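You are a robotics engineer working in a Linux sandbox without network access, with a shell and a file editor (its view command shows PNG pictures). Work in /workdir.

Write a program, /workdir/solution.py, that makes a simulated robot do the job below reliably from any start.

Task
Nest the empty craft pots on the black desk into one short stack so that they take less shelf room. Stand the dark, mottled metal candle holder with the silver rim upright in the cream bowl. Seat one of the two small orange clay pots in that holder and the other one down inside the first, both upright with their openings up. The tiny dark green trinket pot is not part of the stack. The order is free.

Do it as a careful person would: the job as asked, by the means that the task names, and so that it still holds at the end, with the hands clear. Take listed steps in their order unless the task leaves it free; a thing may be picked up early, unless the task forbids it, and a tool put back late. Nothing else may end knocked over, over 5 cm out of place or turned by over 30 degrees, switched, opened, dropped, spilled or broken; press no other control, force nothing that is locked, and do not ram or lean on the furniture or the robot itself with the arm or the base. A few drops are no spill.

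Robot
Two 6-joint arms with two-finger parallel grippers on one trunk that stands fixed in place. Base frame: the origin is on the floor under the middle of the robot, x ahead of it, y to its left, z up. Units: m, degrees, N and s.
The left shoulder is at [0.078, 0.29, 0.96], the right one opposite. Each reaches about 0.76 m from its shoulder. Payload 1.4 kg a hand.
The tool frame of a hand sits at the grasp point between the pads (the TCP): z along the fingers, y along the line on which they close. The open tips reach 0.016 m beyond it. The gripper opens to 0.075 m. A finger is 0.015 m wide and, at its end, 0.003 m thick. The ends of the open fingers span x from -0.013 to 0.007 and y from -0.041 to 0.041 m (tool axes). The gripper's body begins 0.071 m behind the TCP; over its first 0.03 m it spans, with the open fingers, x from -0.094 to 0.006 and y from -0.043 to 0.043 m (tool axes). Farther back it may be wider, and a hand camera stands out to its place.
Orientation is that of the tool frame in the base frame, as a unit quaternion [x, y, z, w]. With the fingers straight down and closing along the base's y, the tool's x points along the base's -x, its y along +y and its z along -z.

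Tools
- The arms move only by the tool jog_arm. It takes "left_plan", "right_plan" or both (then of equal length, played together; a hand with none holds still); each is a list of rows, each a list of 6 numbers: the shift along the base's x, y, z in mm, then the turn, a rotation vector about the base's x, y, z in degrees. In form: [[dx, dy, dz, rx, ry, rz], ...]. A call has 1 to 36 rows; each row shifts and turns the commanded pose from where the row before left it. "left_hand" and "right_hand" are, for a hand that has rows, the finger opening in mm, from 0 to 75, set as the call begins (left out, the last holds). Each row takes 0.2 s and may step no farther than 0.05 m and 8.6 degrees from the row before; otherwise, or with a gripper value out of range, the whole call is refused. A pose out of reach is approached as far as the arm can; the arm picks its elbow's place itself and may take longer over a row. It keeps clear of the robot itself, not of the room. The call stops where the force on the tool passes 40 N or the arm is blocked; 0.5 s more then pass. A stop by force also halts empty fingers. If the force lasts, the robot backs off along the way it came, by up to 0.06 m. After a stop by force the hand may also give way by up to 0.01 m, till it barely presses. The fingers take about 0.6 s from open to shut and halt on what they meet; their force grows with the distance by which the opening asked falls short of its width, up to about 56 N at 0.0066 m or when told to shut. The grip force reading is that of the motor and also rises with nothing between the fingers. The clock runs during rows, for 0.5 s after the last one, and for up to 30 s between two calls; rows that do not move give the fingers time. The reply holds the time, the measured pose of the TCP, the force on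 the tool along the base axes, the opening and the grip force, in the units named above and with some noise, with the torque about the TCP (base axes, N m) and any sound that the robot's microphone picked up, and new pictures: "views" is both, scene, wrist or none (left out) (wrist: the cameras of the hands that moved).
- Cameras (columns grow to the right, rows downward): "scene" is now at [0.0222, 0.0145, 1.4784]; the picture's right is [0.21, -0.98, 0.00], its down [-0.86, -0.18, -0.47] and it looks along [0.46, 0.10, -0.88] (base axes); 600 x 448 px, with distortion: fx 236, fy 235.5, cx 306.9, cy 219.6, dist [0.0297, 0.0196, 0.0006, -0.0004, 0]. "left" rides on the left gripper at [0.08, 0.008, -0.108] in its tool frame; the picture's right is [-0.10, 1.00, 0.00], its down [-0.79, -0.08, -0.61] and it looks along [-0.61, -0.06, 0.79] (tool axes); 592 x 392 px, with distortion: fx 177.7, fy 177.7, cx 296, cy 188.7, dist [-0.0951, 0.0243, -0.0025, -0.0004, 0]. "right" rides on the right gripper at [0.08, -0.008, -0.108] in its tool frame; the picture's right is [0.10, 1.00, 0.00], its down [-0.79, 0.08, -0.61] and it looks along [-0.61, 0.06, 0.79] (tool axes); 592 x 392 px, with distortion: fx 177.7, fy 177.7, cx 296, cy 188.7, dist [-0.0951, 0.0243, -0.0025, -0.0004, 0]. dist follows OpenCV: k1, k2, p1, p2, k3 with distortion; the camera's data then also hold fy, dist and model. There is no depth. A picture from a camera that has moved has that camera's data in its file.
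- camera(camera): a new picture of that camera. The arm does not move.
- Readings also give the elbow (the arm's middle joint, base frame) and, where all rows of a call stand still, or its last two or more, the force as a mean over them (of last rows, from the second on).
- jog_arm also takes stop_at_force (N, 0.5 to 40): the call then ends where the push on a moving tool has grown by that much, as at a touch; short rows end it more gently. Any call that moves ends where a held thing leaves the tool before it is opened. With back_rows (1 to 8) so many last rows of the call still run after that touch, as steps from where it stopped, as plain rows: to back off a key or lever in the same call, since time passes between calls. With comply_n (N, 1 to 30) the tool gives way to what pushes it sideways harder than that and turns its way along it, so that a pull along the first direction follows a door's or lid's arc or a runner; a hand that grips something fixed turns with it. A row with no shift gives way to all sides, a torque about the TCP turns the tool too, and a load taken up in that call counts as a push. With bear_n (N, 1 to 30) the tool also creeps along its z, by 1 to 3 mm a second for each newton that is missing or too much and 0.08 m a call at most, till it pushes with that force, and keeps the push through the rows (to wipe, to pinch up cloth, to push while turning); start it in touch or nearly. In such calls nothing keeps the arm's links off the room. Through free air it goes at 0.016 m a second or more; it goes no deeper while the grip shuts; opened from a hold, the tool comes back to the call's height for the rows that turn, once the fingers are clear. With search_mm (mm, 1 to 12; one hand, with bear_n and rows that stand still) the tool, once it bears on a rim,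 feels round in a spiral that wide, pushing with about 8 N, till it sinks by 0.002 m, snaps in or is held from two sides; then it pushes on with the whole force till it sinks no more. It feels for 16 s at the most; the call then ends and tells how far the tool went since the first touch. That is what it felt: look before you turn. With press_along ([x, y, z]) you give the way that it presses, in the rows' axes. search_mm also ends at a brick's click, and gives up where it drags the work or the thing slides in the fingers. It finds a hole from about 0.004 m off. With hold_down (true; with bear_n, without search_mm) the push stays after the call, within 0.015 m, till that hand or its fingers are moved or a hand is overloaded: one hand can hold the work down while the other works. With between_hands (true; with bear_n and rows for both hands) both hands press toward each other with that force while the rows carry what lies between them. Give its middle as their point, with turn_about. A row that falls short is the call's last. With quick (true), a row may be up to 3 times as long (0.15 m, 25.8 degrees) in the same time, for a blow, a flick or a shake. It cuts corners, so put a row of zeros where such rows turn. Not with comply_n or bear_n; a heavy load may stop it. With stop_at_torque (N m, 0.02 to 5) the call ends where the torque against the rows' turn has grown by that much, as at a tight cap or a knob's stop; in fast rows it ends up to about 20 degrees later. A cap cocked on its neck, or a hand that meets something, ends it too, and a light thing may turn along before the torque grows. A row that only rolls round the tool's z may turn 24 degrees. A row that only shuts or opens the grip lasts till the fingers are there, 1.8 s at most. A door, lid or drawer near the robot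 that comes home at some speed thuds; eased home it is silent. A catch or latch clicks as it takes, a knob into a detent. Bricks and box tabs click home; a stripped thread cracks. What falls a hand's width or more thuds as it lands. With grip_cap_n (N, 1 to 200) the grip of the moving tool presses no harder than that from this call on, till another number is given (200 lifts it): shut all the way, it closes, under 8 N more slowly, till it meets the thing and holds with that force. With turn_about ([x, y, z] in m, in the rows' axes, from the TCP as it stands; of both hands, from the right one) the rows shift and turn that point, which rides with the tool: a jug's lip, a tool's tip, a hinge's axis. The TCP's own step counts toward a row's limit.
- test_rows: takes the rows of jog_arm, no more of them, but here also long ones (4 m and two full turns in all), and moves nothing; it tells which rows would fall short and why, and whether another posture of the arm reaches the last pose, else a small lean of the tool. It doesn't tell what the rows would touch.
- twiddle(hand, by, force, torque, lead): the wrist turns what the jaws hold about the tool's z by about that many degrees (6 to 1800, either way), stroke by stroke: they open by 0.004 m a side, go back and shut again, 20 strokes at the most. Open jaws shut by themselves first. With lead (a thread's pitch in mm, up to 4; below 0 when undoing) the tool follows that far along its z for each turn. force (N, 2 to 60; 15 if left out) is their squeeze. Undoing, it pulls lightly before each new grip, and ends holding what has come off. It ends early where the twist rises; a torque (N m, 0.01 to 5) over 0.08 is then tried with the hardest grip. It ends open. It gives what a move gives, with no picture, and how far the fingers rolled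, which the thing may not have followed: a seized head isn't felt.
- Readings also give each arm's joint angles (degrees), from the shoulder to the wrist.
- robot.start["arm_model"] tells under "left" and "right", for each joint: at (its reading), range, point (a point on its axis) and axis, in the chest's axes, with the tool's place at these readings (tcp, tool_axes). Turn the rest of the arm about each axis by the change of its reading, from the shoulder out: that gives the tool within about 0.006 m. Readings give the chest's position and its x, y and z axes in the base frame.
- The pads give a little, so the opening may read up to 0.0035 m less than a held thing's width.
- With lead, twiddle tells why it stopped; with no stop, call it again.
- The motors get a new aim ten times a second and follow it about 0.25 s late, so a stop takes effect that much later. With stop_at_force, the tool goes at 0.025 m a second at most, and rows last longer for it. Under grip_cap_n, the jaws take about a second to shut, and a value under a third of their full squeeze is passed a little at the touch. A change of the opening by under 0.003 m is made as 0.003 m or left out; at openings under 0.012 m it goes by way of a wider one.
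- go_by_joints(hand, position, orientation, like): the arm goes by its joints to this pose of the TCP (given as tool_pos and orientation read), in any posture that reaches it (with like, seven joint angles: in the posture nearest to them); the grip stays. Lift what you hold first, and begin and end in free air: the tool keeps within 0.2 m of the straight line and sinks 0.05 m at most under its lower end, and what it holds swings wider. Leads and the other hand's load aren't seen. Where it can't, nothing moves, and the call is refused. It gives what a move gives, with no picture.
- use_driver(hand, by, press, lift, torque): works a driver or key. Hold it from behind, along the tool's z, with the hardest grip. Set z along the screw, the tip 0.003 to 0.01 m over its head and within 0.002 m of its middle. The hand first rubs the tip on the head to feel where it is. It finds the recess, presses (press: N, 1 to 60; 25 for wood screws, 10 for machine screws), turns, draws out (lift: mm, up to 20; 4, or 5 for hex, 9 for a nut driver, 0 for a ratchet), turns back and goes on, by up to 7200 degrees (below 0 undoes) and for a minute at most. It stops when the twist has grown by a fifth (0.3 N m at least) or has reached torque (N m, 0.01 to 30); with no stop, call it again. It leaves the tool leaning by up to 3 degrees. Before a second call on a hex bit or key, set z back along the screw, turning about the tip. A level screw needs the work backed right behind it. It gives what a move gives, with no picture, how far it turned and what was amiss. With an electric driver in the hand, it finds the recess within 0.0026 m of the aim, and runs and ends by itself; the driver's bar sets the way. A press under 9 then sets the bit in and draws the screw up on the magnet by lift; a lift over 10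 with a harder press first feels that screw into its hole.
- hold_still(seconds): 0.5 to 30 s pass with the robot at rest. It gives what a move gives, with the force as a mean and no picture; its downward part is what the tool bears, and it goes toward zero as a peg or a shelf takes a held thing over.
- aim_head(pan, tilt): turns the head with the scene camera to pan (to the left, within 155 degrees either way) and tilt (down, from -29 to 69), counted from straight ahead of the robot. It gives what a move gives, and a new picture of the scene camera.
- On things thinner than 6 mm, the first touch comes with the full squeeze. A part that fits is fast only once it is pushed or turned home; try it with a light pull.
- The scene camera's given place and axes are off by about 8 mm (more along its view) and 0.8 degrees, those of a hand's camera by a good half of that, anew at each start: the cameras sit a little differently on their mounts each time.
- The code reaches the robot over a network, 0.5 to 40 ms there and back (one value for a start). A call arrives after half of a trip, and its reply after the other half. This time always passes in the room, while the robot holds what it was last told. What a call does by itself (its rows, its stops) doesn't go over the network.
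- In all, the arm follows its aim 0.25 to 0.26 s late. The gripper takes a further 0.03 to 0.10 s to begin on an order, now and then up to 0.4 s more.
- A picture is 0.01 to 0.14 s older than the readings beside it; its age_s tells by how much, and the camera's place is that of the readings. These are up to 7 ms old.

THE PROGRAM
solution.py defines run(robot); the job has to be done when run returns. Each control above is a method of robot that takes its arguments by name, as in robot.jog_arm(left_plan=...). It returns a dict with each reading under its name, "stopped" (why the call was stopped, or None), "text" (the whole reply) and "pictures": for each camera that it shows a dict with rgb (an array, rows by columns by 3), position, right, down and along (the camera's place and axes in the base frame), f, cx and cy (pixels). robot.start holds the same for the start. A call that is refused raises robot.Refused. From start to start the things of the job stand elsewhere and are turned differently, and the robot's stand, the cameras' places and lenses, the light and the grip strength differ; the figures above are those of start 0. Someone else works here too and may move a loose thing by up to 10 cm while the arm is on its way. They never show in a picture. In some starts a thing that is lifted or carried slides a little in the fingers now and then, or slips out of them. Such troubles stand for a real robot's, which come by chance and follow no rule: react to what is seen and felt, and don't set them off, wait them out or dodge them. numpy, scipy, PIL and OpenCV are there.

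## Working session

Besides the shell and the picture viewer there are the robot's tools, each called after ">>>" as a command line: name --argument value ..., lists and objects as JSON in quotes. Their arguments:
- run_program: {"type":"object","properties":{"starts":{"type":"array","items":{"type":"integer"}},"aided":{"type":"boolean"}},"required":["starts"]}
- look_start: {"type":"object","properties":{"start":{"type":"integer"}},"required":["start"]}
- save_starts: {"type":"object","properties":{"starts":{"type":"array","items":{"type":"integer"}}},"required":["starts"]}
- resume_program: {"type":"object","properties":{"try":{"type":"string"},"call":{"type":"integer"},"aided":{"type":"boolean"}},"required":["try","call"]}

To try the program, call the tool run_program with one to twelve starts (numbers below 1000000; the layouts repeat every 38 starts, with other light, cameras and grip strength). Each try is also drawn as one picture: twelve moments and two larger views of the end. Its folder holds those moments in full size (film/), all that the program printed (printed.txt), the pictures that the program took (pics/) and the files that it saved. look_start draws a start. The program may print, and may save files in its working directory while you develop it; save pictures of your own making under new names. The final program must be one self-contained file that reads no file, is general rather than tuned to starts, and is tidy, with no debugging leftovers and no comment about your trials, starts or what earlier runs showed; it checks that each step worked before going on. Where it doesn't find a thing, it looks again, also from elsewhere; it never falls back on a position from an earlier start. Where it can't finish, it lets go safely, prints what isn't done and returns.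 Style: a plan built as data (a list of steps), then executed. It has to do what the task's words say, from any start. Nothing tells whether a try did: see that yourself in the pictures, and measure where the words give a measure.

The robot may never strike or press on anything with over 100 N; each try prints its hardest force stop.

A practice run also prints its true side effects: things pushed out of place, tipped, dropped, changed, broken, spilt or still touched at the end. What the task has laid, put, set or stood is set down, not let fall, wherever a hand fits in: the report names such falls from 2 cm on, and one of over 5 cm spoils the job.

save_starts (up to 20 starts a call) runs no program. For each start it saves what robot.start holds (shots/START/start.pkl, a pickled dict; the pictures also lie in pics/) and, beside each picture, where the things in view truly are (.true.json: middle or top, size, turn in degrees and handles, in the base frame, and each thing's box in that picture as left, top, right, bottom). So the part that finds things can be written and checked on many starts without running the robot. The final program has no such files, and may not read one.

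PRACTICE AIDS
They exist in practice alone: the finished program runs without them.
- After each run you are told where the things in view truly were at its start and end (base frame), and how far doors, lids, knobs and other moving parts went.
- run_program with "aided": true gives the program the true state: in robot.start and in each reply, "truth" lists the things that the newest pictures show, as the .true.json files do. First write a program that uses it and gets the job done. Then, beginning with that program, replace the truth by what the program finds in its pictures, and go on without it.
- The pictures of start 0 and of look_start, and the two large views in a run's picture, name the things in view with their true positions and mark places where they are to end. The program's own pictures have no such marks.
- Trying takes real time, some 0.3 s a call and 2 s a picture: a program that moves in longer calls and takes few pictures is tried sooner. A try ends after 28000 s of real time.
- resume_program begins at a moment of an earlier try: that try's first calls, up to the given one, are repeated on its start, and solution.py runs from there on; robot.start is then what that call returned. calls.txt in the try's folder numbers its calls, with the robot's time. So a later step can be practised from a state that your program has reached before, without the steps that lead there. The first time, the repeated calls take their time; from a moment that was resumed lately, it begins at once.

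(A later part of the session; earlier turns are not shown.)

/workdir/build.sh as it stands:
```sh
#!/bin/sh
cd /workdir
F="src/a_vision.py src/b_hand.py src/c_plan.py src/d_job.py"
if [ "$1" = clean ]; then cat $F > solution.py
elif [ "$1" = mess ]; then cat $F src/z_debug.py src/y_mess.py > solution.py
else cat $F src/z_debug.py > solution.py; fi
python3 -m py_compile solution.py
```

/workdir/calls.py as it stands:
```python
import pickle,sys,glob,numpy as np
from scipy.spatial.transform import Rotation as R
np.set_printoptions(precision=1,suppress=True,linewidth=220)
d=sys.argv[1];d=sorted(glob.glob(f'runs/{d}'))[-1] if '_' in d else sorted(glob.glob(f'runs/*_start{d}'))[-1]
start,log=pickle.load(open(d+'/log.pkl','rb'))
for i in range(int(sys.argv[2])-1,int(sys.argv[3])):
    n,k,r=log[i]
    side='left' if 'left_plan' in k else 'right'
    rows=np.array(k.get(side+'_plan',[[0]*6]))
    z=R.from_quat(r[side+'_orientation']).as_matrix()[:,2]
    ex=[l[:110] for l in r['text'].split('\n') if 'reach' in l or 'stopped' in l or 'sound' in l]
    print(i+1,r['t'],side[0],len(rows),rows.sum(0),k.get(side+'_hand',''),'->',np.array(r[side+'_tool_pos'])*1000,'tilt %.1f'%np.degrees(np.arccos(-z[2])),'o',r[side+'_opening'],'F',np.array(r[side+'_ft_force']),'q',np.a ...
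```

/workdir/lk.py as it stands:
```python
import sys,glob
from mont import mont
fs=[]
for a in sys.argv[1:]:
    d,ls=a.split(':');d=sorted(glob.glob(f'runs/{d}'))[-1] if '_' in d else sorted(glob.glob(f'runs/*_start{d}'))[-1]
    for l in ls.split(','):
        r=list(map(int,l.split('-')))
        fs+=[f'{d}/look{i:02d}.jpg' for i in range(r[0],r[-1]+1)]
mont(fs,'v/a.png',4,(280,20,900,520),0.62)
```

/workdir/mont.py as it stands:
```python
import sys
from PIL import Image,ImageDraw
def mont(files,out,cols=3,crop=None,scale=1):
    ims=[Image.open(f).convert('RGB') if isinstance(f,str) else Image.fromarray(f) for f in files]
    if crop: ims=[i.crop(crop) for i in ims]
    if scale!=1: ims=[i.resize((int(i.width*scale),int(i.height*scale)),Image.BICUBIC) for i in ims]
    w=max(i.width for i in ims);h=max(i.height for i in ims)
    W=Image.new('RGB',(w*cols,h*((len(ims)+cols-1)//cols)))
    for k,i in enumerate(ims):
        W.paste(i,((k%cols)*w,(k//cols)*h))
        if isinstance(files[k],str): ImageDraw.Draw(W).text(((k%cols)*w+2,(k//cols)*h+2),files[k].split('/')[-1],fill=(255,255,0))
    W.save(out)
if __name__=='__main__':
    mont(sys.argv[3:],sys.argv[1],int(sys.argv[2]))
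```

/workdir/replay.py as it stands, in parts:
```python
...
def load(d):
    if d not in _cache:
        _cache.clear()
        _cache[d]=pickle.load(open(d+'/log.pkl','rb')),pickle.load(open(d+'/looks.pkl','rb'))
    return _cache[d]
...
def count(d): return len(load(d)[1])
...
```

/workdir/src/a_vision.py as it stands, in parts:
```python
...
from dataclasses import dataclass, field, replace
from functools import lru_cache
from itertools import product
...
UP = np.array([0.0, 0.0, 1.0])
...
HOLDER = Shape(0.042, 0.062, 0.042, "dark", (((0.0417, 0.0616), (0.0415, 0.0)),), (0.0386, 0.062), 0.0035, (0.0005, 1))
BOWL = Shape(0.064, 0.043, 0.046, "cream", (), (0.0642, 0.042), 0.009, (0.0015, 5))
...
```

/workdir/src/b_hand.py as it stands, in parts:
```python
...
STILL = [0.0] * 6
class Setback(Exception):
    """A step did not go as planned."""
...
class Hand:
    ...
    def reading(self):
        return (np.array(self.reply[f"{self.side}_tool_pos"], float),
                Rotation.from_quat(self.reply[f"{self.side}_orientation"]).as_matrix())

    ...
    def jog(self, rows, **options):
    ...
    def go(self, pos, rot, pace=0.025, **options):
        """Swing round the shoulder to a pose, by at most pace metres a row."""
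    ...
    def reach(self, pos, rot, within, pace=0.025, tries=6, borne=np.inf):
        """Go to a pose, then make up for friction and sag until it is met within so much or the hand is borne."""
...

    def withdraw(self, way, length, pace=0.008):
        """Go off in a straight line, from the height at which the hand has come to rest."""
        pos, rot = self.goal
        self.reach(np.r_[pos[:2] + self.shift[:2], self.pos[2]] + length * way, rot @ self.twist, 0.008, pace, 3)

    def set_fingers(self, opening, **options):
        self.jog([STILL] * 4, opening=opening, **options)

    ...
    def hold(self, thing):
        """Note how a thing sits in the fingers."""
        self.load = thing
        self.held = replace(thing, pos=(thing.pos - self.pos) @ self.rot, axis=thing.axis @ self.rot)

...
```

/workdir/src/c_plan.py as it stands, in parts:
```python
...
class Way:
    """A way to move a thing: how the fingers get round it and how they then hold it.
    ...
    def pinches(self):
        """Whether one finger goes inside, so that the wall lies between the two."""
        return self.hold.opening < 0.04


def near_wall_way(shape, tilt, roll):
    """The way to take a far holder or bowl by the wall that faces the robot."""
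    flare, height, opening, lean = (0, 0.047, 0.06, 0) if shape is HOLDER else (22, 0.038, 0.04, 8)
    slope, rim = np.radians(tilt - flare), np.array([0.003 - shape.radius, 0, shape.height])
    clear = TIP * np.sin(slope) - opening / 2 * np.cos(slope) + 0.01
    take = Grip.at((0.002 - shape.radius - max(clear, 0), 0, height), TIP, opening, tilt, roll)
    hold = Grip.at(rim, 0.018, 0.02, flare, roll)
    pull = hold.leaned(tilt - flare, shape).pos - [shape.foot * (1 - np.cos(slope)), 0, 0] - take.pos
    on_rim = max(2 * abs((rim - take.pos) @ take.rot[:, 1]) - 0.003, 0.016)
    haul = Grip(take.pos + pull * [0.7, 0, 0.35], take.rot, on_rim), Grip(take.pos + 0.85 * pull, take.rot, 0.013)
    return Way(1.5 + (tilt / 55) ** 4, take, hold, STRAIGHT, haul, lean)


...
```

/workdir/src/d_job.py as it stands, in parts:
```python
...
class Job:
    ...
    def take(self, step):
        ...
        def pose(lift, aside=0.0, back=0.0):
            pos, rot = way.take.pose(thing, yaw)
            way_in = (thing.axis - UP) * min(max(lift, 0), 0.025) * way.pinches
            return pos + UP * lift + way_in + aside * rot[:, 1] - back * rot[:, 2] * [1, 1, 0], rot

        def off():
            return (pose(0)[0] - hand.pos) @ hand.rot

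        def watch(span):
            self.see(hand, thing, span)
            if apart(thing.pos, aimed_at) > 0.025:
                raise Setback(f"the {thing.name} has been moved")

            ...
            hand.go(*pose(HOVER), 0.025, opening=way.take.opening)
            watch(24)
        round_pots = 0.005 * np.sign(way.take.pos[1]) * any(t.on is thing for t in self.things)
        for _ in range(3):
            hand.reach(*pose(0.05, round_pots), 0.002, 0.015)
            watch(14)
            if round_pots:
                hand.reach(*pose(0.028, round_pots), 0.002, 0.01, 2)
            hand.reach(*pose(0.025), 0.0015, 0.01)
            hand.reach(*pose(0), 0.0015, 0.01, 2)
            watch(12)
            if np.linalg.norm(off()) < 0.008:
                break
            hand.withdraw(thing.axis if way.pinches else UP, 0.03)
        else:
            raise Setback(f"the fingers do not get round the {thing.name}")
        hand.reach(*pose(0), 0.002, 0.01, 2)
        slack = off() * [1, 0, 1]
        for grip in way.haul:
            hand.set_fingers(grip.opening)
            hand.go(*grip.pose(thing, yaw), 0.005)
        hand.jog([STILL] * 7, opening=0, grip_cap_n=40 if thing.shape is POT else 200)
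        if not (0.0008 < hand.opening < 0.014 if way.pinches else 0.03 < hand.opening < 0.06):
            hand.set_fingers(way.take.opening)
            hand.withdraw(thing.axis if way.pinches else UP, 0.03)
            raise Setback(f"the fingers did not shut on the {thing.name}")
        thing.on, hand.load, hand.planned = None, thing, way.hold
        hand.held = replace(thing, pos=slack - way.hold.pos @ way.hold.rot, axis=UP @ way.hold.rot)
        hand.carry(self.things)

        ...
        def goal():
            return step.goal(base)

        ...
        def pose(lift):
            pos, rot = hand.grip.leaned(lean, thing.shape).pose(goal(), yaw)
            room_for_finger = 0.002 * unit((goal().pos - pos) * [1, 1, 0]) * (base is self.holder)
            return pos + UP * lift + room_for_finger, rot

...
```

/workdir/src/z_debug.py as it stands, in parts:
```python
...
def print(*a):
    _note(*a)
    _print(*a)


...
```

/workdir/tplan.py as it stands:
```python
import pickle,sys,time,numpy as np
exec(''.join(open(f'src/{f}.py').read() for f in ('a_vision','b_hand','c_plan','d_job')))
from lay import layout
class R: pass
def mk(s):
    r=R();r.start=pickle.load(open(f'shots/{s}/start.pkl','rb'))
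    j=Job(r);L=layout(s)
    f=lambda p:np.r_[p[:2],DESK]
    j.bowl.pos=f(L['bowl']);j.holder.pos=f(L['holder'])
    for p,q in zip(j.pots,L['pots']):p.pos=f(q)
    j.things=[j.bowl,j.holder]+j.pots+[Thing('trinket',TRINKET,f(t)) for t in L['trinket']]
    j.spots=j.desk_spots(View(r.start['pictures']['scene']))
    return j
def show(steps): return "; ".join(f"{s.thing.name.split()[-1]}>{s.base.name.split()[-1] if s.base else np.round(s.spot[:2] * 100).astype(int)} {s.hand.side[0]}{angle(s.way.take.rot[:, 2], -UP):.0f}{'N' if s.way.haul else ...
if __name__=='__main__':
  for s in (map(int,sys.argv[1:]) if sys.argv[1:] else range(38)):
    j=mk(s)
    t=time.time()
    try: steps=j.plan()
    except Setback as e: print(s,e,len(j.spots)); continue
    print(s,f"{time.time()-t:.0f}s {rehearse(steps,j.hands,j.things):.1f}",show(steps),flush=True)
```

View /workdir/runs/016_start73/film.png

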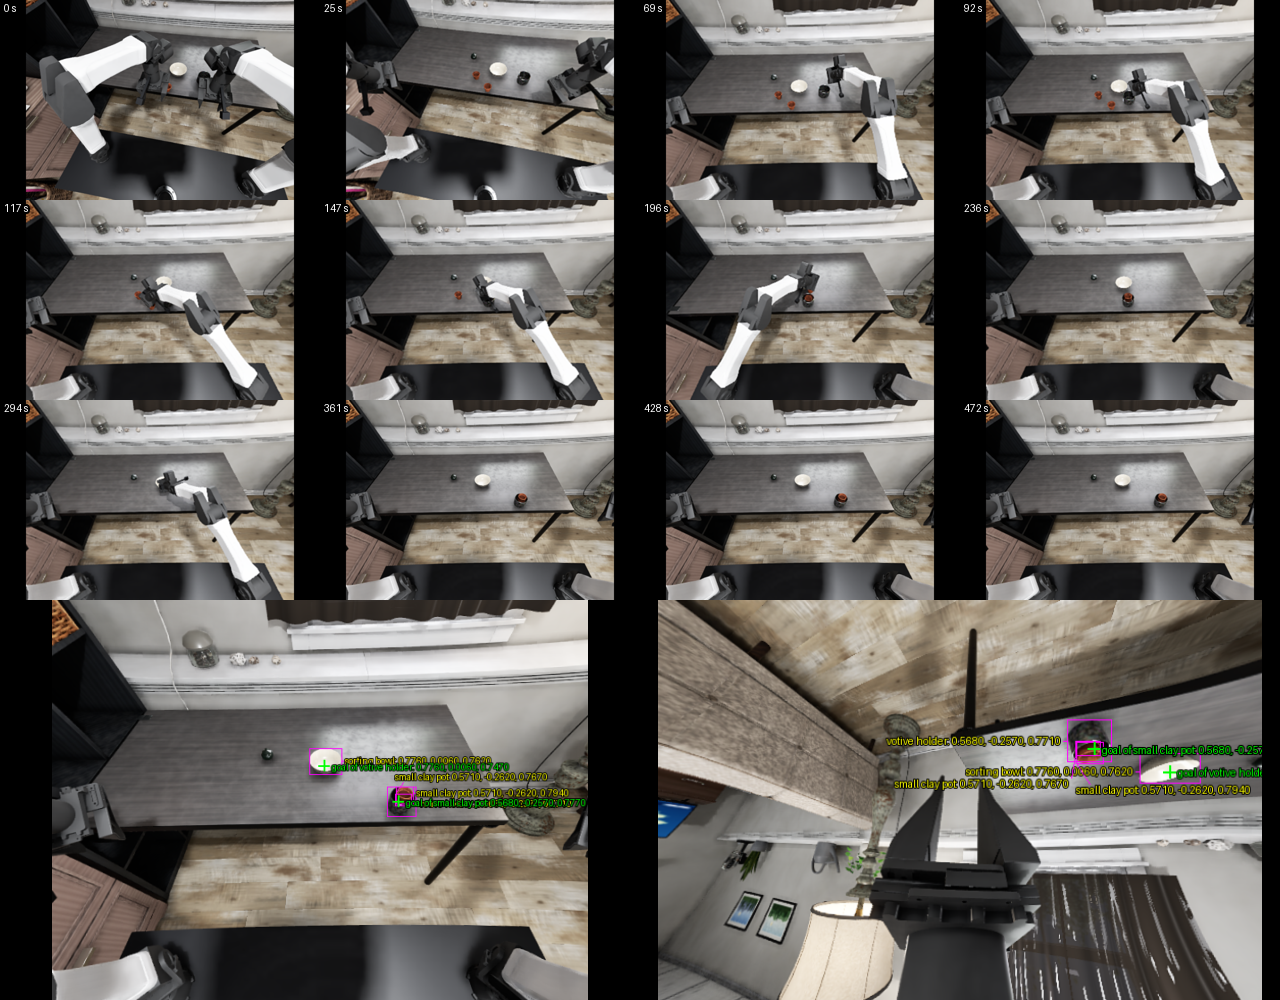

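```bash
cd /workdir && export OMP_NUM_THREADS=1 OPENBLAS_NUM_THREADS=1; python3 calls.py 86 20 37 | cut -c1-170; echo; python3 calls.py 86 58 75 | cut -c1-170; echo;  python3 calls.py 73 187 236 | cut -c1-170; python3 lk.py 86:1-2,10-11 73:36-41
```

```text
20 56.4 r 1 [0. 0. 0. 0. 0. 0.]  -> [735.  -38.4 825.8] tilt 59.0 o 0.0595 F [0.1 0.2 2.2] q [77.3 42.6  1.3 84.9] []
21 57.9 r 4 [ -0.9  -5.1 -23.2   0.6  -0.1  -0. ]  -> [733.9 -43.  804.1] tilt 59.5 o 0.0595 F [ 7.8  1.9 -0.9] q [79.3 44.2 -2.8 84.1] []
22 59.2 r 4 [  0.   0. -25.   0.   0.   0.]  -> [730.9 -44.6 771.9] tilt 58.5 o 0.0595 F [-13.2  -3.2   4.6] q [83.3 42.9 -4.4 84. ] []
23 60.1 r 2 [ 2.8  1.2  5.7  0.3 -0.9 -0. ]  -> [733.5 -43.9 775.3] tilt 59.3 o 0.0595 F [-5.9 -1.8  2.3] q [83.5 42.1 -4.6 83.9] []
24 61.0 r 2 [ 0.5  0.6  2.7 -0.  -0.3 -0. ]  -> [734.1 -44.  776. ] tilt 59.3 o 0.0595 F [-5.2 -2.2  1.7] q [83.6 41.9 -4.6 83.9] []
25 61.7 r 1 [0. 0. 0. 0. 0. 0.]  -> [734.2 -44.  776. ] tilt 59.3 o 0.0595 F [-4.5 -0.5  1.1] q [83.6 41.9 -4.6 83.9] []
26 62.8 r 2 [-1.3  0.7  2.2  0.1  0.3 -0. ]  -> [732.3 -43.5 774.4] tilt 59.1 o 0.0595 F [ 4.4  1.  -2.1] q [83.3 42.8 -5.1 84.1] []
27 63.7 r 2 [ 0.4  0.8  5.5  0.1 -0.1  0.1]  -> [732.4 -43.9 774.7] tilt 59.2 o 0.0595 F [ 6.3  1.7 -2.5] q [83.3 42.8 -5.  84. ] []
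28 64.6 r 2 [ 0.3  1.2  5.2  0.1 -0.  -0.1]  -> [732.1 -42.9 776.8] tilt 59.2 o 0.0595 F [ 6.6  1.7 -4.4] q [83.  42.9 -4.9 84. ] []
29 66.1 r 4 [0. 0. 0. 0. 0. 0.] 33.85719043206048 -> [734.8 -42.1 784. ] tilt 60.2 o 0.0335 F [ 1.  -0.5 -1.4] q [82.5 43.1 -5.6 84.1] []
30 68.6 r 10 [-28.4 -11.1  -5.7  -0.   -0.    0. ]  -> [709.7 -51.1 785. ] tilt 61.0 o 0.0335 F [ 5.9  1.8 -1.9] q [ 74.   61.8 -16.6  84.1] []
31 70.2 r 4 [0. 0. 0. 0. 0. 0.] 13.0 -> [713.1 -49.8 795.3] tilt 62.5 o 0.0127 F [ 4.4  1.7 -1.7] q [ 73.5  61.7 -17.6  84. ] []
32 71.5 r 4 [-6.1 -2.4 -8.1  0.   0.   0. ]  -> [710.4 -51.4 794.4] tilt 63.8 o 0.0127 F [ 5.5  1.8 -0.6] q [ 73.   64.2 -20.8  84. ] []
33 73.6 r 7 [0. 0. 0. 0. 0. 0.] 0.0 -> [705.8 -52.1 789.3] tilt 61.8 o 0.0 F [1.9 1.4 0.8] q [ 72.6  64.8 -19.1  83.8] []
34 75.3 r 4 [0. 0. 0. 0. 0. 0.] 60.0 -> [703.7 -52.9 785.2] tilt 61.0 o 0.0605 F [0.7 0.5 0.7] q [ 72.6  64.9 -18.3  83.8] []
35 77.8 r 10 [ 0.   0.  48.4  0.   0.   0. ]  -> [699.  -54.1 814.2] tilt 59.4 o 0.0605 F [ 5.8  1.8 -2.3] q [ 67.1  67.3 -13.6  83.8] []
36 80.2 r 9 [ 0.   0.  63.3  0.   0.   0. ]  -> [697.2 -55.1 872.6] tilt 58.5 o 0.0605 F [-0.1  0.  -2.9] q [59.6 67.1 -5.  83.8] []
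37 86.1 r 27 [-425.8 -418.6  135.   -58.3   35.6   16.3]  -> [ 275.1 -473.9 1021.2] tilt 23.9 o 0.0605 F [ 0.9  0.2 -0.7] q [-10.8 105.6  61.5  86.3] []

58 168.1 r 4 [ -2.8   0.2 -22.5   0.1  -0.3   0. ]  -> [725.  -51.9 804.7] tilt 59.7 o 0.0605 F [-0.2  0.2  2.1] q [75.2 52.9 -7.6 83.6] []
59 169.0 r 2 [-1.4 -0.4 -1.9  0.2 -0.   0.1]  -> [723.9 -52.5 802.4] tilt 59.7 o 0.0605 F [-0.3  0.1  1.6] q [75.2 53.5 -8.2 83.6] []
60 170.3 r 4 [  0.   0. -25.   0.   0.   0.]  -> [720.2 -52.9 771.4] tilt 58.9 o 0.0605 F [-7.1 -1.6  2.8] q [ 78.8  52.7 -10.1  83.6] []
61 171.2 r 2 [ 2.9  0.5  5.6  0.4 -0.8  0.2]  -> [722.7 -51.6 775.5] tilt 59.8 o 0.0605 F [-5.6 -0.7  2.6] q [ 79.1  52.  -10.7  83.2] []
62 172.1 r 2 [ 0.7 -0.7  1.9  0.  -0.  -0.1]  -> [723.7 -52.7 775.9] tilt 59.8 o 0.0605 F [-4.9 -1.   1.3] q [ 79.1  51.9 -10.7  83.2] []
63 172.8 r 1 [0. 0. 0. 0. 0. 0.]  -> [723.7 -52.7 776. ] tilt 60.0 o 0.0605 F [-3.5 -0.6  1.8] q [ 79.1  51.9 -10.7  83.2] []
64 173.8 r 2 [-1.3 -1.8  2.2  0.5  0.5  0. ]  -> [722.3 -53.8 773.8] tilt 59.8 o 0.0605 F [ 3.3  1.6 -1.4] q [ 79.   52.6 -11.2  83. ] []
65 174.8 r 2 [-0.1 -0.4  5.3  0.2  0.3  0. ]  -> [720.2 -54.4 771.1] tilt 58.8 o 0.0605 F [ 2.9  0.7 -1.9] q [ 79.   52.5 -10.1  82.9] []
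66 175.7 r 2 [ 1.7  0.2  7.8  0.3 -0.7  0.1]  -> [721.4 -53.4 776.8] tilt 59.3 o 0.0605 F [ 7.8  2.7 -3.4] q [ 78.5  52.7 -10.2  82.7] []
67 177.2 r 4 [0. 0. 0. 0. 0. 0.] 33.85719043206048 -> [723.7 -52.7 783.4] tilt 60.4 o 0.0332 F [ 5.9  1.3 -2.9] q [ 78.1  52.7 -10.9  82.6] []
68 179.7 r 10 [-28.5 -10.9  -5.7   0.   -0.    0. ]  -> [697.8 -62.5 784.2] tilt 61.0 o 0.0335 F [ 6.9  2.5 -2.8] q [ 71.1  68.6 -20.5  82.3] []
69 181.2 r 4 [0. 0. 0. 0. 0. 0.] 13.0 -> [701.4 -62.4 794.4] tilt 62.7 o 0.0136 F [ 5.5  1.7 -1.1] q [ 70.5  68.7 -21.8  82.2] []
70 182.6 r 4 [-6.1 -2.3 -8.1 -0.  -0.  -0. ]  -> [697.3 -64.  790.9] tilt 63.5 o 0.0136 F [ 4.9  1.5 -1.1] q [ 70.3  71.  -24.5  82.1] []
71 184.7 r 7 [0. 0. 0. 0. 0. 0.] 0.0 -> [694.4 -64.6 785.5] tilt 62.1 o 0.0 F [ 3.5  0.9 -1.6] q [ 70.3  71.1 -23.2  81.9] []
72 186.4 r 4 [0. 0. 0. 0. 0. 0.] 60.0 -> [692.6 -65.4 782.2] tilt 61.3 o 0.0605 F [1.6 0.7 0. ] q [ 70.3  71.3 -22.6  81.9] []
73 188.7 r 9 [ 0.   0.  46.2  0.  -0.   0. ]  -> [689.4 -66.2 814.6] tilt 60.2 o 0.0605 F [ 4.9  1.7 -2.8] q [ 64.6  73.4 -17.8  81.9] []
74 191.1 r 9 [ 0.   0.  65.5  0.  -0.   0. ]  -> [687.8 -66.9 874.3] tilt 59.3 o 0.0605 F [-1.  -0.3 -3. ] q [56.7 73.3 -8.9 81.9] []
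75 197.2 r 28 [-419.2 -411.   135.   -58.    36.2   16.6]  -> [ 273.9 -480.3 1023.5] tilt 23.0 o 0.0605 F [-0.9 -0.3 -0.5] q [ -9.  103.3  63.2  85.3] []

187 299.1 r 1 [0. 0. 0. 0. 0. 0.]  -> [690.7 -25.8 825.1] tilt 52.7 o 0.0403 F [-4.7 -3.   0.4] q [67.4 57.6  2.5 94.5] []
188 300.5 r 4 [ -3.4  -0.1 -25.2   0.9  -1.3  -0.5]  -> [690.4 -25.3 809.7] tilt 55.1 o 0.0403 F [4.3 2.5 1.1] q [68.6 60.7 -4.3 94.9] []
189 301.4 r 2 [-2.  -0.7 -7.2 -0.1  0.4 -0. ]  -> [688.8 -24.9 801.3] tilt 55.0 o 0.0403 F [0.9 0.2 1.2] q [69.4 61.1 -5.4 94.9] []
190 302.8 r 4 [  0.   0. -25.   0.   0.   0.]  -> [686.  -25.3 772.2] tilt 54.5 o 0.0403 F [-6.8 -2.9  2.9] q [72.9 60.8 -8.  95. ] []
191 303.7 r 2 [ 2.  -0.7  4.  -0.  -0.2  0.1]  -> [688.  -25.6 774.6] tilt 54.8 o 0.0403 F [-3.3 -2.   1.7] q [72.9 60.3 -7.8 94.9] []
192 304.7 r 2 [ 0.2 -0.4  1.9 -0.1  0.1  0.1]  -> [687.7 -25.5 774.6] tilt 54.3 o 0.0403 F [-4.7 -2.   2.7] q [72.9 59.9 -7.  94.9] []
193 305.4 r 1 [0. 0. 0. 0. 0. 0.]  -> [687.7 -25.5 774.7] tilt 54.3 o 0.0403 F [-5.3 -2.2  1.2] q [72.9 59.9 -7.  94.9] []
194 307.5 r 7 [ 0.  0. 28.  0.  0. -0.]  -> [687.4 -27.3 790.9] tilt 53.7 o 0.0403 F [ 2.3  0.8 -2.6] q [70.5 60.5 -4.5 94.9] []
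195 308.4 r 2 [ 0.7  1.1 11.9  0.3 -0.7  0.1]  -> [688.2 -25.6 805.3] tilt 54.5 o 0.0403 F [ 9.3  5.5 -3.6] q [68.8 61.  -4.1 94.9] []
196 309.6 r 3 [ 8.1  5.6 22.6 -0.4  1.8 -0.1]  -> [695.3 -22.  827.6] tilt 52.8 o 0.0403 F [-1.2 -0.8 -0.9] q [69.  53.7  4.7 94.8] []
197 310.3 r 1 [0. 0. 0. 0. 0. 0.]  -> [695.3 -22.  827.7] tilt 52.8 o 0.0403 F [-1.  -1.  -2.2] q [69.  53.7  4.7 94.8] []
198 311.7 r 4 [ -3.1  -2.6 -23.2  -0.2   0.   -0.4]  -> [697.3 -22.  825.6] tilt 53.9 o 0.0403 F [-0.3  1.5  1.8] q [69.2 54.6  2.4 94.8] []
199 312.7 r 2 [ -2.3  -0.6 -11.8  -0.3   0.6  -0.1]  -> [694.  -21.7 812.6] tilt 53.6 o 0.0403 F [-4.6 -3.5  2.5] q [70.2 55.5  0.9 95. ] []
200 313.6 r 2 [-0.7 -1.2 -7.6 -0.3  0.7 -0.2]  -> [695.  -22.9 812. ] tilt 53.5 o 0.0403 F [-7.2 -3.5  4.7] q [70.3 55.3  0.9 95. ] []
201 314.6 r 2 [-1.6 -0.1 -7.1 -0.2  0.7 -0.2]  -> [697.1 -21.4 811.7] tilt 54.0 o 0.0402 F [-6.8 -4.1  3.8] q [71.1 54.1  0.9 95.3] []
202 315.5 r 2 [-3.5 -1.5 -6.8 -0.4  1.   0.1]  -> [697.5 -21.3 811.4] tilt 54.2 o 0.04 F [-3.3 -0.4  4. ] q [71.2 54.2  0.6 95.2] []
203 316.4 r 2 [-3.9 -1.6 -6.5 -0.6  1.2  0.1]  -> [697.1 -21.  811. ] tilt 54.3 o 0.04 F [2.1 1.3 4.5] q [71.2 54.4  0.4 95.2] []
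204 317.4 r 2 [-3.5 -1.8 -6.2 -0.5  1.3  0. ]  -> [691.6 -24.  799.3] tilt 51.9 o 0.0402 F [-6.8 -4.1  4.7] q [71.5 54.6  2.2 95.3] []
205 318.8 r 4 [  0.   0. -25.   0.   0.   0.]  -> [688.5 -25.7 769. ] tilt 50.6 o 0.0403 F [-5.9 -3.2  4.9] q [75.  53.8  0.8 95.3] []
206 319.7 r 2 [ 4.2  2.4  9.1  1.  -1.7  0.1]  -> [690.5 -23.1 772.2] tilt 51.6 o 0.0404 F [-0.4  0.1  3. ] q [75.  53.8 -0.3 94.8] []
207 320.6 r 2 [ 2.4  0.1  6.2  0.3 -0.9 -0.2]  -> [691.1 -23.4 772.1] tilt 52.1 o 0.0404 F [1.4 0.4 2.1] q [74.9 54.3 -1.2 94.8] []
208 321.4 r 1 [0. 0. 0. 0. 0. 0.]  -> [691.1 -23.4 772.1] tilt 52.1 o 0.0404 F [2.  0.9 2. ] q [74.9 54.3 -1.2 94.8] []
209 322.8 r 4 [ 0.  0. 23.  0.  0. -0.]  -> [686.1 -26.2 775. ] tilt 50.6 o 0.0403 F [ 6.5  3.6 -2.9] q [73.3 55.9  0.4 94.8] []
210 323.8 r 2 [ 3.   1.4 11.5  0.3 -0.9 -0. ]  -> [684.8 -27.3 777.4] tilt 49.9 o 0.0403 F [ 4.7  2.  -2.1] q [72.8 55.7  1.8 94.9] []
211 324.7 r 2 [ 3.8  1.9 11.2  0.5 -1.2  0. ]  -> [687.2 -24.9 789. ] tilt 50.9 o 0.0403 F [ 0.6  0.1 -2.2] q [71.8 55.7  1.7 95. ] []
212 325.7 r 2 [ 5.   1.5 10.8  0.5 -1.5 -0. ]  -> [690.7 -24.3 796.8] tilt 52.1 o 0.0403 F [ 0.1 -0.9 -2.2] q [71.5 55.4  1.1 95. ] []
213 326.8 r 3 [11.7  2.5 26.4  0.   0.4 -0.1]  -> [705.9 -18.7 835.1] tilt 53.5 o 0.0403 F [-12.2  -5.9   0. ] q [71.8 46.4  8.5 94.9] []
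214 327.8 r 2 [-0.9 -1.6 -5.9 -0.4  0.9  0.1]  -> [705.5 -19.7 835.1] tilt 52.9 o 0.0403 F [-1.2 -0.8  1.1] q [71.8 46.1  9.3 94.8] []
215 328.7 r 2 [-0.5 -0.7 -5.9 -0.2  0.3  0. ]  -> [706.6 -20.1 835. ] tilt 52.8 o 0.0403 F [-13.   -8.5   1.7] q [72.3 45.1 10.  94.8] []
216 329.6 r 2 [-1.5 -0.4 -5.8 -0.2  0.3 -0. ]  -> [706.7 -20.3 832.2] tilt 52.7 o 0.0403 F [-7.5 -3.3  2.6] q [72.6 45.2  9.7 94.7] []
217 330.6 r 2 [-1.6 -0.2 -3.3 -0.1  0.2  0.1]  -> [706.3 -19.9 830.8] tilt 52.7 o 0.0403 F [2.1 0.6 1. ] q [72.6 45.5  9.3 94.7] []
218 331.5 r 2 [-1.2 -0.5 -2.  -0.1  0.2  0.1]  -> [704.3 -20.8 825. ] tilt 52.3 o 0.0403 F [0.9 0.4 1.3] q [72.7 46.3  8.9 94.7] []
219 332.5 r 2 [ 0.6  0.3  3.2  0.1 -0.1  0. ]  -> [704.  -20.6 824.5] tilt 52.2 o 0.0403 F [-9.8 -5.9  0.7] q [72.7 46.2  9.1 94.8] []
220 333.2 r 1 [0. 0. 0. 0. 0. 0.]  -> [704.2 -20.9 824.9] tilt 52.2 o 0.0403 F [-4.  -1.   0.9] q [72.7 46.2  9.1 94.7] []
221 334.7 r 4 [ -5.5  -2.9 -24.3  -0.2  -0.2   0. ]  -> [702.1 -22.4 812.3] tilt 53.1 o 0.0402 F [0.4 0.3 2.4] q [72.6 50.2  4.2 94.8] []
222 335.6 r 2 [-2.4 -0.9 -7.2 -0.4  0.4  0. ]  -> [702.6 -21.6 812.1] tilt 53.9 o 0.0402 F [5.7 2.9 2.9] q [72.6 50.9  2.7 94.9] []
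223 336.6 r 2 [-2.8 -1.6 -7.  -0.8  1.1  0. ]  -> [702.6 -21.7 811.5] tilt 53.9 o 0.0402 F [-1.4 -0.7  3.5] q [72.6 51.   2.6 94.8] []
224 337.5 r 2 [-2.8 -1.5 -6.5 -0.5  1.1 -0.2]  -> [702.9 -21.6 811.1] tilt 53.8 o 0.04 F [-5.4 -3.   4.8] q [72.8 50.6  2.9 94.8] []
225 338.4 r 2 [-3.1 -1.6 -6.1 -0.2  1.1 -0.3]  -> [703.1 -21.7 810.8] tilt 53.7 o 0.04 F [-4.9 -2.7  5.2] q [73.  50.2  3.3 94.9] []
226 339.4 r 2 [-3.3 -1.5 -5.9 -0.2  1.  -0.2]  -> [702.4 -21.8 810. ] tilt 53.6 o 0.04 F [-4.  -0.8  5.8] q [73.  50.3  3.3 95.1] []
227 340.3 r 2 [-2.7 -1.5 -5.2 -0.4  0.9  0.1]  -> [688.8 -29.4 778.5] tilt 48.4 o 0.0404 F [-8.8 -4.5  4.2] q [74.3 51.2  6.3 95.2] []
228 341.7 r 4 [  0.   0. -25.   0.   0.   0.]  -> [698.2 -24.6 777.1] tilt 51.6 o 0.0406 F [-10.9  -5.5   6.9] q [76.5 49.3  2.7 95.2] []
229 342.6 r 2 [ 1.1  1.1  2.   0.2 -0.8  0.4]  -> [699.3 -24.3 777.2] tilt 52.2 o 0.0406 F [-2.4 -0.4  4.9] q [76.6 49.6  1.7 95. ] []
230 343.6 r 2 [ 0.1  0.8  1.9  0.1 -0.3  0.1]  -> [700.1 -24.1 777.3] tilt 52.9 o 0.0406 F [2.8 1.9 3.5] q [76.5 50.3  0.4 95. ] []
231 344.3 r 1 [0. 0. 0. 0. 0. 0.]  -> [700.1 -24.1 777.1] tilt 52.8 o 0.0406 F [1.9 0.2 4.1] q [76.6 50.4  0.4 95. ] []
232 346.4 r 7 [ 0.   0.  27.8  0.   0.  -0. ]  -> [688.  -29.5 770.2] tilt 49.0 o 0.0403 F [ 0.5  0.3 -1.8] q [74.8 52.8  3.7 94.9] []
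233 347.3 r 2 [ 3.5  1.9 11.3  0.5 -0.9 -0. ]  -> [686.7 -29.7 770.7] tilt 48.5 o 0.0402 F [ 1.2  1.4 -2. ] q [74.5 52.7  4.4 94.7] []
234 348.2 r 2 [ 3.9  1.9 11.2  0.6 -1.1 -0.1]  -> [685.8 -31.4 772.4] tilt 47.5 o 0.0403 F [-1.5  0.5 -1.6] q [74.2 52.2  6.2 94.7] []
235 349.2 r 2 [ 4.3  2.5 10.9  0.7 -1.4 -0. ]  -> [689.4 -28.8 783.2] tilt 49.1 o 0.0403 F [ 4.3  3.4 -2. ] q [73.5 52.2  5.5 94.7] []
236 351.7 r 10 [ 0.   0.  78.7  0.   0.  -0. ]  -> [691.7 -28.3 861.3] tilt 49.3 o 0.0403 F [ 1.3  1.  -2.8] q [65.9 49.3 15.6 94.6] []
```

View /workdir/v/a.png

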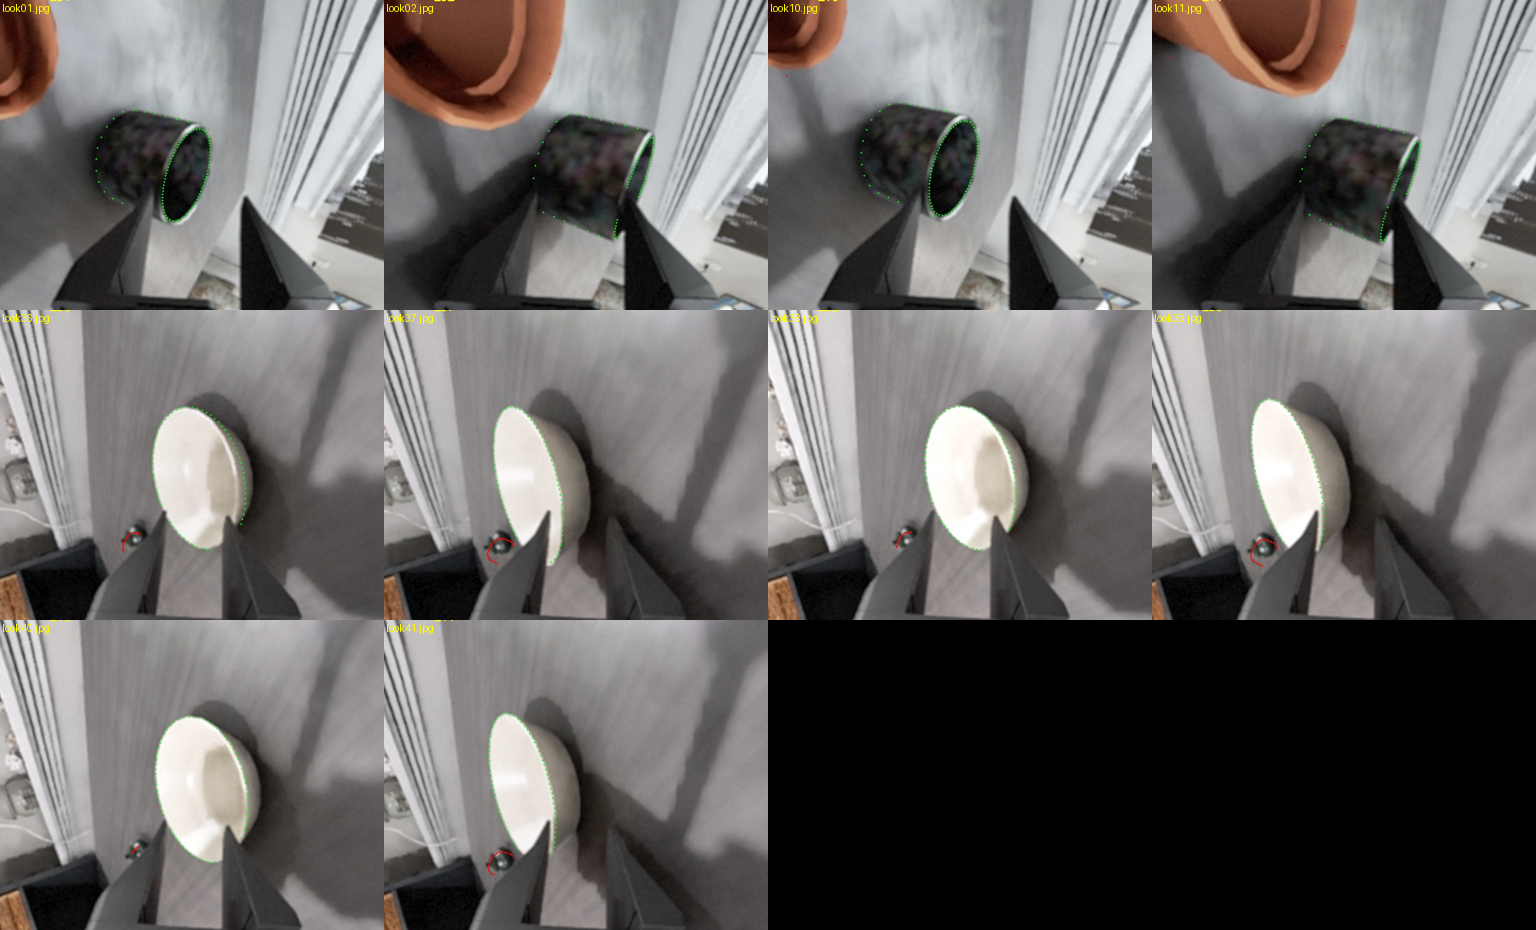

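```bash
cd /workdir && export OMP_NUM_THREADS=1 OPENBLAS_NUM_THREADS=1; cat > t34.py <<'E'
import pickle,glob,sys,numpy as np
from scipy.spatial.transform import Rotation as R
np.set_printoptions(precision=0,suppress=True,linewidth=220)
for d in sorted(sum((glob.glob(f'runs/{p}_*') for p in sys.argv[1:]),[])):
    start,log=pickle.load(open(d+'/log.pkl','rb'));looks=pickle.load(open(d+'/looks.pkl','rb'))
    for i,(n,k,r) in enumerate(log):
        side='left' if 'left_plan' in k else 'right'
        if k.get(side+'_hand')==13.0 and len(k[side+'_plan'])==4:
            P=lambda j:np.array(log[j][2][side+'_tool_pos'])*1000
            b=np.array([78,290 if side=='left' else -290,0]);u=(P(i-3)-b)*[1,1,0];rad=np.linalg.norm(u);u/=rad
            f=lambda v:f"({v@u:.0f},{v[2]:.0f})"
            cmd=lambda j:np.array(log[j][1][side+'_plan']).sum(0)[:3]
            tilt=lambda j:np.degrees(np.arccos(-R.from_quat(log[j][2][side+'_orientation']).as_matrix()[2,2]))
            lk=[l for l in looks if l['call']<=i][-1]
            pre=sum(cmd(j)[2] for j in range(lk['call']+1,i-2))
            nxt=[l for l in looks if l['call']>i]
            h=nxt[1]['held'] if len(nxt)>1 and nxt[1]['load'] is not None else None
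            s=''
            if h is not None:
                name=nxt[1]['things'][nxt[1]['load']][0]
                H=0.062 if name=='holder' else 0.043
                s=f"{name} depth {(0.016-((h[0]+H*h[1])[2]-(0.04 if name=='holder' else 0.064)*abs(h[1][1])*np.sign(0))) *1000:.0f}"
            print(d[5:],f"r{rad:.0f} t{tilt(i-3):.0f} z{P(i-3)[2]+lk['shift'][2]*1000:.0f} pre{pre:.0f} | close {f(P(i-2)-P(i-3))} haul {f(cmd(i-1))}>{f(P(i-1)-P(i-3))} close {f(P(i)-P(i-3))} o{log[i][2][side+'_opening']*1000:.1f} haul {f(cmd(i+1)+cmd(i-1))}>{f(P(i+1)-P(i-3))} shut {f(P(i+2)-P(i-3))} o{log[i+2][2][side+'_opening']*1000:.1f}",s)
E
python3 t34.py 013 014 015 016
```

```text
Traceback (most recent call last):
  File "/workdir/t34.py", line 5, in <module>
    start,log=pickle.load(open(d+'/log.pkl','rb'));looks=pickle.load(open(d+'/looks.pkl','rb'))
                          ~~~~^^^^^^^^^^^^^^^^^^^
FileNotFoundError: [Errno 2] No such file or directory: 'runs/013_start12/log.pkl'
```

```bash
cd /workdir && export OMP_NUM_THREADS=1 OPENBLAS_NUM_THREADS=1; python3 t34.py 015 016; df -h /workdir | tail -1; python3 - <<'E'
exec(''.join(open(f'/workdir/src/{f}.py').read() for f in ('a_vision','b_hand','c_plan')))
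np.set_printoptions(precision=1,suppress=True)
for sh in (HOLDER,BOWL):
  for t in (42,47,52,57,62):
    w=near_wall_way(sh,t,90);print(t,w.take.pos*1000,[( (h.pos-w.take.pos)*1000,round(h.opening*1000)) for h in w.haul])
E
```

```text
015_start12 r704 t57 z785 pre-2 | close (3,5) haul (-30,-6)>(-28,-1) close (-28,-2) o12.6 haul (-37,-14)>(-37,-13) shut (-38,-15) o6.1 holder depth 17
015_start41 r709 t60 z789 pre1 | close (1,2) haul (-30,-6)>(-24,-1) close (-24,-0) o13.2 haul (-37,-14)>(-39,-23) shut (-36,-15) o2.0 holder depth 14
015_start48 r697 t59 z783 pre7 | close (3,8) haul (-30,-6)>(-23,8) close (-24,7) o13.3 haul (-37,-14)>(-36,-11) shut (-35,-9) o2.0 holder depth 17
015_start49 r673 t52 z789 pre1 | close (2,4) haul (-30,-3)>(-32,-18) close (-31,-17) o12.9 haul (-37,-7)>(-39,-24) shut (-35,-12) o3.4 holder depth 23
015_start51 r656 t40 z790 pre3 | close (2,2) haul (-28,-0)>(-31,-17) close (-30,-17) o12.9 haul (-34,-0)>(-36,-17) shut (-33,-4) o4.5 holder depth 20
015_start56 r669 t52 z786 pre4 | close (4,6) haul (-30,-3)>(-30,-9) close (-31,-10) o12.7 haul (-37,-7)>(-39,-17) shut (-35,-9) o2.2 holder depth 22
016_start51 r657 t40 z789 pre2 | close (4,5) haul (-28,-0)>(-32,-18) close (-29,-9) o10.8 haul (-28,-0)>(-29,-9) shut (-31,82) o13.8 
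016_start71 r653 t44 z778 pre4 | close (0,0) haul (-8,-1)>(-6,-6) close (-6,-6) o13.2 haul (-10,-4)>(-7,-8) shut (-9,-9) o2.5 bowl depth -6
016_start79 r711 t60 z788 pre1 | close (1,2) haul (-30,-6)>(-26,-3) close (-25,-1) o13.2 haul (-37,-14)>(-38,-22) shut (-36,-16) o2.2 holder depth 15
016_start80 r636 t40 z790 pre12 | close (3,5) haul (-28,-0)>(-29,-6) close (-30,-6) o13.4 haul (-34,-0)>(-37,-8) shut (-33,3) o2.2 holder depth 13
016_start86 r699 t59 z786 pre13 | close (3,7) haul (-30,-6)>(-24,8) close (-20,18) o12.7 haul (-37,-14)>(-23,18) shut (-28,12) o0.0 
016_start86 r686 t59 z786 pre15 | close (2,7) haul (-30,-6)>(-25,7) close (-22,18) o13.6 haul (-37,-14)>(-26,14) shut (-29,9) o0.0 
016_start94 r668 t51 z786 pre0 | close (3,5) haul (-30,-3)>(-32,-15) close (-32,-15) o12.6 haul (-37,-7)>(-41,-24) shut (-34,-13) o2.4 holder depth 26
016_start95 r696 t56 z781 pre10 | close (5,10) haul (-31,-4)>(-24,10) close (-23,15) o12.9 haul (-37,-10)>(-31,4) shut (-36,-3) o2.3 holder depth 13
/dev/vda        252G  6.4G   75G   8% /
42 [-40.   1.  47.] [(array([-27.9,   0. ,  -0.1]), 19), (array([-33.9,   0. ,  -0.3]), 13)]
47 [-41.2   1.   47. ] [(array([-29.8,   0. ,  -1.4]), 22), (array([-36.2,   0. ,  -3.3]), 13)]
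52 [-44.1   1.   47. ] [(array([-30.3,   0. ,  -2.7]), 27), (array([-36.8,   0. ,  -6.5]), 13)]
57 [-47.1   1.   47. ] [(array([-30.5,   0. ,  -4.1]), 31), (array([-37.1,   0. , -10. ]), 13)]
62 [-50.   1.  47.] [(array([-30.5,   0. ,  -5.7]), 34), (array([-37. ,   0. , -13.8]), 13)]
42 [-62.   1.  38.] [(array([-8. ,  0. , -1.5]), 16), (array([-9.7, -0. , -3.6]), 13)]
47 [-62.   1.  38.] [(array([-10. ,   0. ,  -2.4]), 16), (array([-12.2,   0. ,  -5.7]), 13)]
52 [-62.7   1.   38. ] [(array([-11.4,   0. ,  -3.3]), 16), (array([-13.8,   0. ,  -8.1]), 13)]
57 [-64.8   1.   38. ] [(array([-11.5,   0. ,  -4.4]), 16), (array([-14. ,   0. , -10.6]), 13)]
62 [-67.   1.  38.] [(array([-11.5,   0. ,  -5.5]), 16), (array([-13.9,   0. , -13.3]), 13)]
```

```bash
cd /workdir && python3 - <<'E'
import pickle,numpy as np,glob
start,log=pickle.load(open('runs/016_start73/log.pkl','rb'))
last=None
for i,(n,k,r) in enumerate(log):
    for t in r.get('truth',[]) or []:
        if t['name']=='sorting bowl' and (last is None or np.linalg.norm(np.array(t['centre'])-last)>0.002):
            last=np.array(t['centre']);print(i+1,r['t'],t['centre'],t.get('tilt'))
print({t['name'] for n,k,r in log for t in r.get('truth',[]) or []})
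# how far did others move the bowl in the other runs
for d in sorted(glob.glob('runs/01[256]_*')):
    try: start,log=pickle.load(open(d+'/log.pkl','rb'))
    except Exception: continue
    P=[t['centre'] for n,k,r in log for t in r.get('truth',[]) or [] if t['name']=='sorting bowl']
    if np.linalg.norm(np.array(P[0])-P[-1])>0.01: print(d,P[0],P[-1],round(np.linalg.norm(np.array(P[0])-P[-1]),3))
E
sed -n 1,12p runs/016_start73/notes.txt | cut -c1-200; ls runs/016_start73 | grep -v look
```

```text
1 4.6 [0.71, 0.034, 0.762] 0
54 100.3 [0.749, -0.002, 0.762] 0
201 314.6 [0.753, -0.002, 0.762] 0
204 317.4 [0.75, -0.004, 0.772] 20
205 318.8 [0.758, 0.0, 0.765] 6
206 319.7 [0.759, 0.0, 0.762] 0
209 322.8 [0.755, -0.001, 0.762] 0
222 335.6 [0.757, 0.0, 0.762] 0
227 340.3 [0.765, 0.001, 0.762] 2
228 341.7 [0.775, 0.005, 0.762] 0
232 346.4 [0.769, 0.003, 0.771] 17
233 347.3 [0.776, 0.006, 0.762] 0
{'votive holder', 'trinket pot lid', 'trinket pot', 'sorting bowl', 'small clay pot'}
runs/015_start35 [0.71, 0.034, 0.762] [0.695, -0.048, 0.762] 0.083
runs/016_start71 [0.75, 0.047, 0.762] [0.724, 0.06, 0.762] 0.029
runs/016_start73 [0.71, 0.034, 0.762] [0.776, 0.006, 0.762] 0.072
calibrate left 0.96 [ 4.  -0.2  4.5]
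calibrate right 0.27 [ 7.8 -1.8 -3.8]
calibrate right 0.18 [ 8.5 -2.  -5.2]
calibrate right 0.78 [ 7.5 -1.8 -4. ]
map [('bowl', 715, 30, 0, None), ('holder', 665, -155, 0, None), ('pot', 630, 185, 0, None), ('pot', 535, 80, 0, None), ('trinket', 825, 250, 0, None)]
plan 14s: holder>[58 -4] r42; pot>holder r37; pot>pot l42; holder>bowl l62
== holder None right [-1. 39. 58.]
L00 c25 r z=0.905 o=21.5 miss=[ 0  3 -3] sh=[ 3 -7  4] tw=[-1.2  0.  -0.3] | holder q0.93 [ 664 -155    0] 0d e[ 8 -3  0] 0d n4
L01 c27 r z=0.904 o=21.5 miss=[ 0 -3 -6] sh=[ 3 -4  4] tw=[-1.5  0.2 -0.2] | holder q0.95 [ 662 -156    0] 0d e[ 6 -4  0] 0d n2
L02 c30 r z=0.847 o=21.5 miss=[ 0 -1  0] sh=[ 4 -5  3] tw=[-1.6  0.  -0.3] | holder q0.92 [ 664 -155    0] 0d e[ 8 -3  0] 0d n2
L03 c33 r z=0.796 o=21.5 miss=[-1 -1  0] sh=[ 4 -4  2] tw=[-1.5 -0.6 -0.2] | holder q0.80 [ 665 -153    0] 0d e[ 9 -1  0] 0d n2
L04 c40 r z=0.856 o=6.5 miss=[2 1 6] sh=[ 4 -5  1] tw=[-1.3  0.2 -0.3] | holder* q0.95 [ 665 -154   61] 2d e[ 8 -1  1] 3d n2
calls.txt
film
film.png
log.pkl
notes.txt
pics
printed.txt
solution.py
tumbles.pkl
```

```bash
cd /workdir && python3 - <<'E'
def sub(f,a,b):
    s=open(f).read(); assert s.count(a)==1,(f,a,s.count(a)); open(f,'w').write(s.replace(a,b))
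H,P,J='src/b_hand.py','src/c_plan.py','src/d_job.py'
sub(H,'''    def withdraw(self, way''','''    def haul(self, pos, rot, opening):
        """Narrow the fingers onto a rim and draw it along to a pose, without letting it lift the hand."""
        for move in (partial(self.set_fingers, opening), partial(self.go, pos, rot, 0.005)):
            move()
            lifted = self.reading()[0][2] - self.goal[0][2]
            if lifted > 0.003:
                self.jog([[0, 0, -1000 * min(lifted, 0.012), 0, 0, 0], STILL])

    def withdraw(self, way''')
sub('src/a_vision.py','from functools import lru_cache','from functools import lru_cache, partial')
sub(P,'''        return self.hold.opening < 0.04
''','''        return self.hold.opening < 0.04

    def retreat(self, thing, yaw):
        """The direction in which the fingers come off the thing."""
        if self.haul:
            return -self.take.pose(thing, yaw)[1][:, 2]
        return thing.axis if self.pinches else UP
''')
sub(P,'Way(1.5 + (tilt / 55) ** 4, take','Way(1.5 + (tilt / 50) ** 6, take')
sub(J,'''            way_in = (thing.axis - UP) * min(max(lift, 0), 0.025) * way.pinches
''','''            way_in = (way.retreat(thing, yaw) - UP) * min(lift, 0.025)
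''')
sub(J,'''            hand.reach(*pose(0.025), 0.0015, 0.01)
            hand.reach(*pose(0), 0.0015, 0.01, 2)
            watch(12)
            if np.linalg.norm(off()) < 0.008:
                break
            hand.withdraw(thing.axis if way.pinches else UP, 0.03)
''','''            hand.reach(*pose(0.025), 0.003 if way.haul else 0.0015, 0.01)
            hand.reach(*pose(0), 0.004 if way.haul else 0.0015, 0.01, 2)
            watch(12)
            if np.linalg.norm(off()) < (0.014 if way.haul else 0.008):
                break
            hand.withdraw(way.retreat(thing, yaw), 0.03)
''')
sub(J,'''        hand.reach(*pose(0), 0.002, 0.01, 2)
        slack = off() * [1, 0, 1]
        for grip in way.haul:
            hand.set_fingers(grip.opening)
            hand.go(*grip.pose(thing, yaw), 0.005)
''','''        hand.reach(*pose(0), 0.008 if way.haul else 0.002, 0.01, 2)
        slack = off() * [1, 0, 1]
        for grip in way.haul:
            hand.haul(*grip.pose(thing, yaw), grip.opening)
''')
sub(J,'''            hand.withdraw(thing.axis if way.pinches else UP, 0.03)
            raise Setback(f"the fingers did not shut''','''            hand.withdraw(way.retreat(thing, yaw), 0.03)
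            raise Setback(f"the fingers did not shut''')
E
export OMP_NUM_THREADS=1 OPENBLAS_NUM_THREADS=1; (python3 tplan.py 3 10 11 12 13 & python3 tplan.py 18 19 33 35 4; wait) | sort -n; ./build.sh; cat runs/016_start73/calls.txt | sed -n '176,181p' | cut -c1-100;  sed -n '12,15p' runs/016_start86/calls.txt | cut -c1-100
```

```text
3 19s 14.1 holder>[40  6] r57N; pot>holder r27; pot>pot l37; holder>bowl r57
4 13s 9.7 holder>[38  0] r57; pot>holder l12; pot>pot l27; holder>bowl l62
10 22s 13.8 holder>[38  0] r57N; pot>holder l27; pot>pot l47; holder>bowl l62
11 19s 9.5 holder>[42 12] l52N; pot>holder l12; pot>pot r27; holder>bowl l17
12 23s 13.8 pot>[38 24] r42; holder>[40  2] r57N; pot>holder l12; pot>pot r42; holder>bowl l57
13 7s 8.4 holder>[44 16] r62; pot>holder l12; pot>pot l12; holder>bowl l27
18 15s 10.7 holder>[38  2] r52N; pot>holder l27; pot>pot r37; holder>bowl l47
19 20s 13.0 holder>[38  0] r57N; pot>holder l22; pot>pot r32; holder>bowl l57
33 33s 13.1 pot>holder r12; pot>pot r52; bowl>[72  6] l47N; holder>bowl l62
35 18s 12.1 holder>[56 28] l52N; pot>holder l22; pot>pot l32; holder>bowl l62
176 282.4 s jog_arm
177 285.6 s jog_arm
178 286.3 s jog_arm
179 290.6 s jog_arm
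180 291.4 s jog_arm
181 293.6 s jog_arm
12 26.3 s jog_arm
13 27.4 s aim_head
14 49.6 s jog_arm
15 50.4 s jog_arm
```

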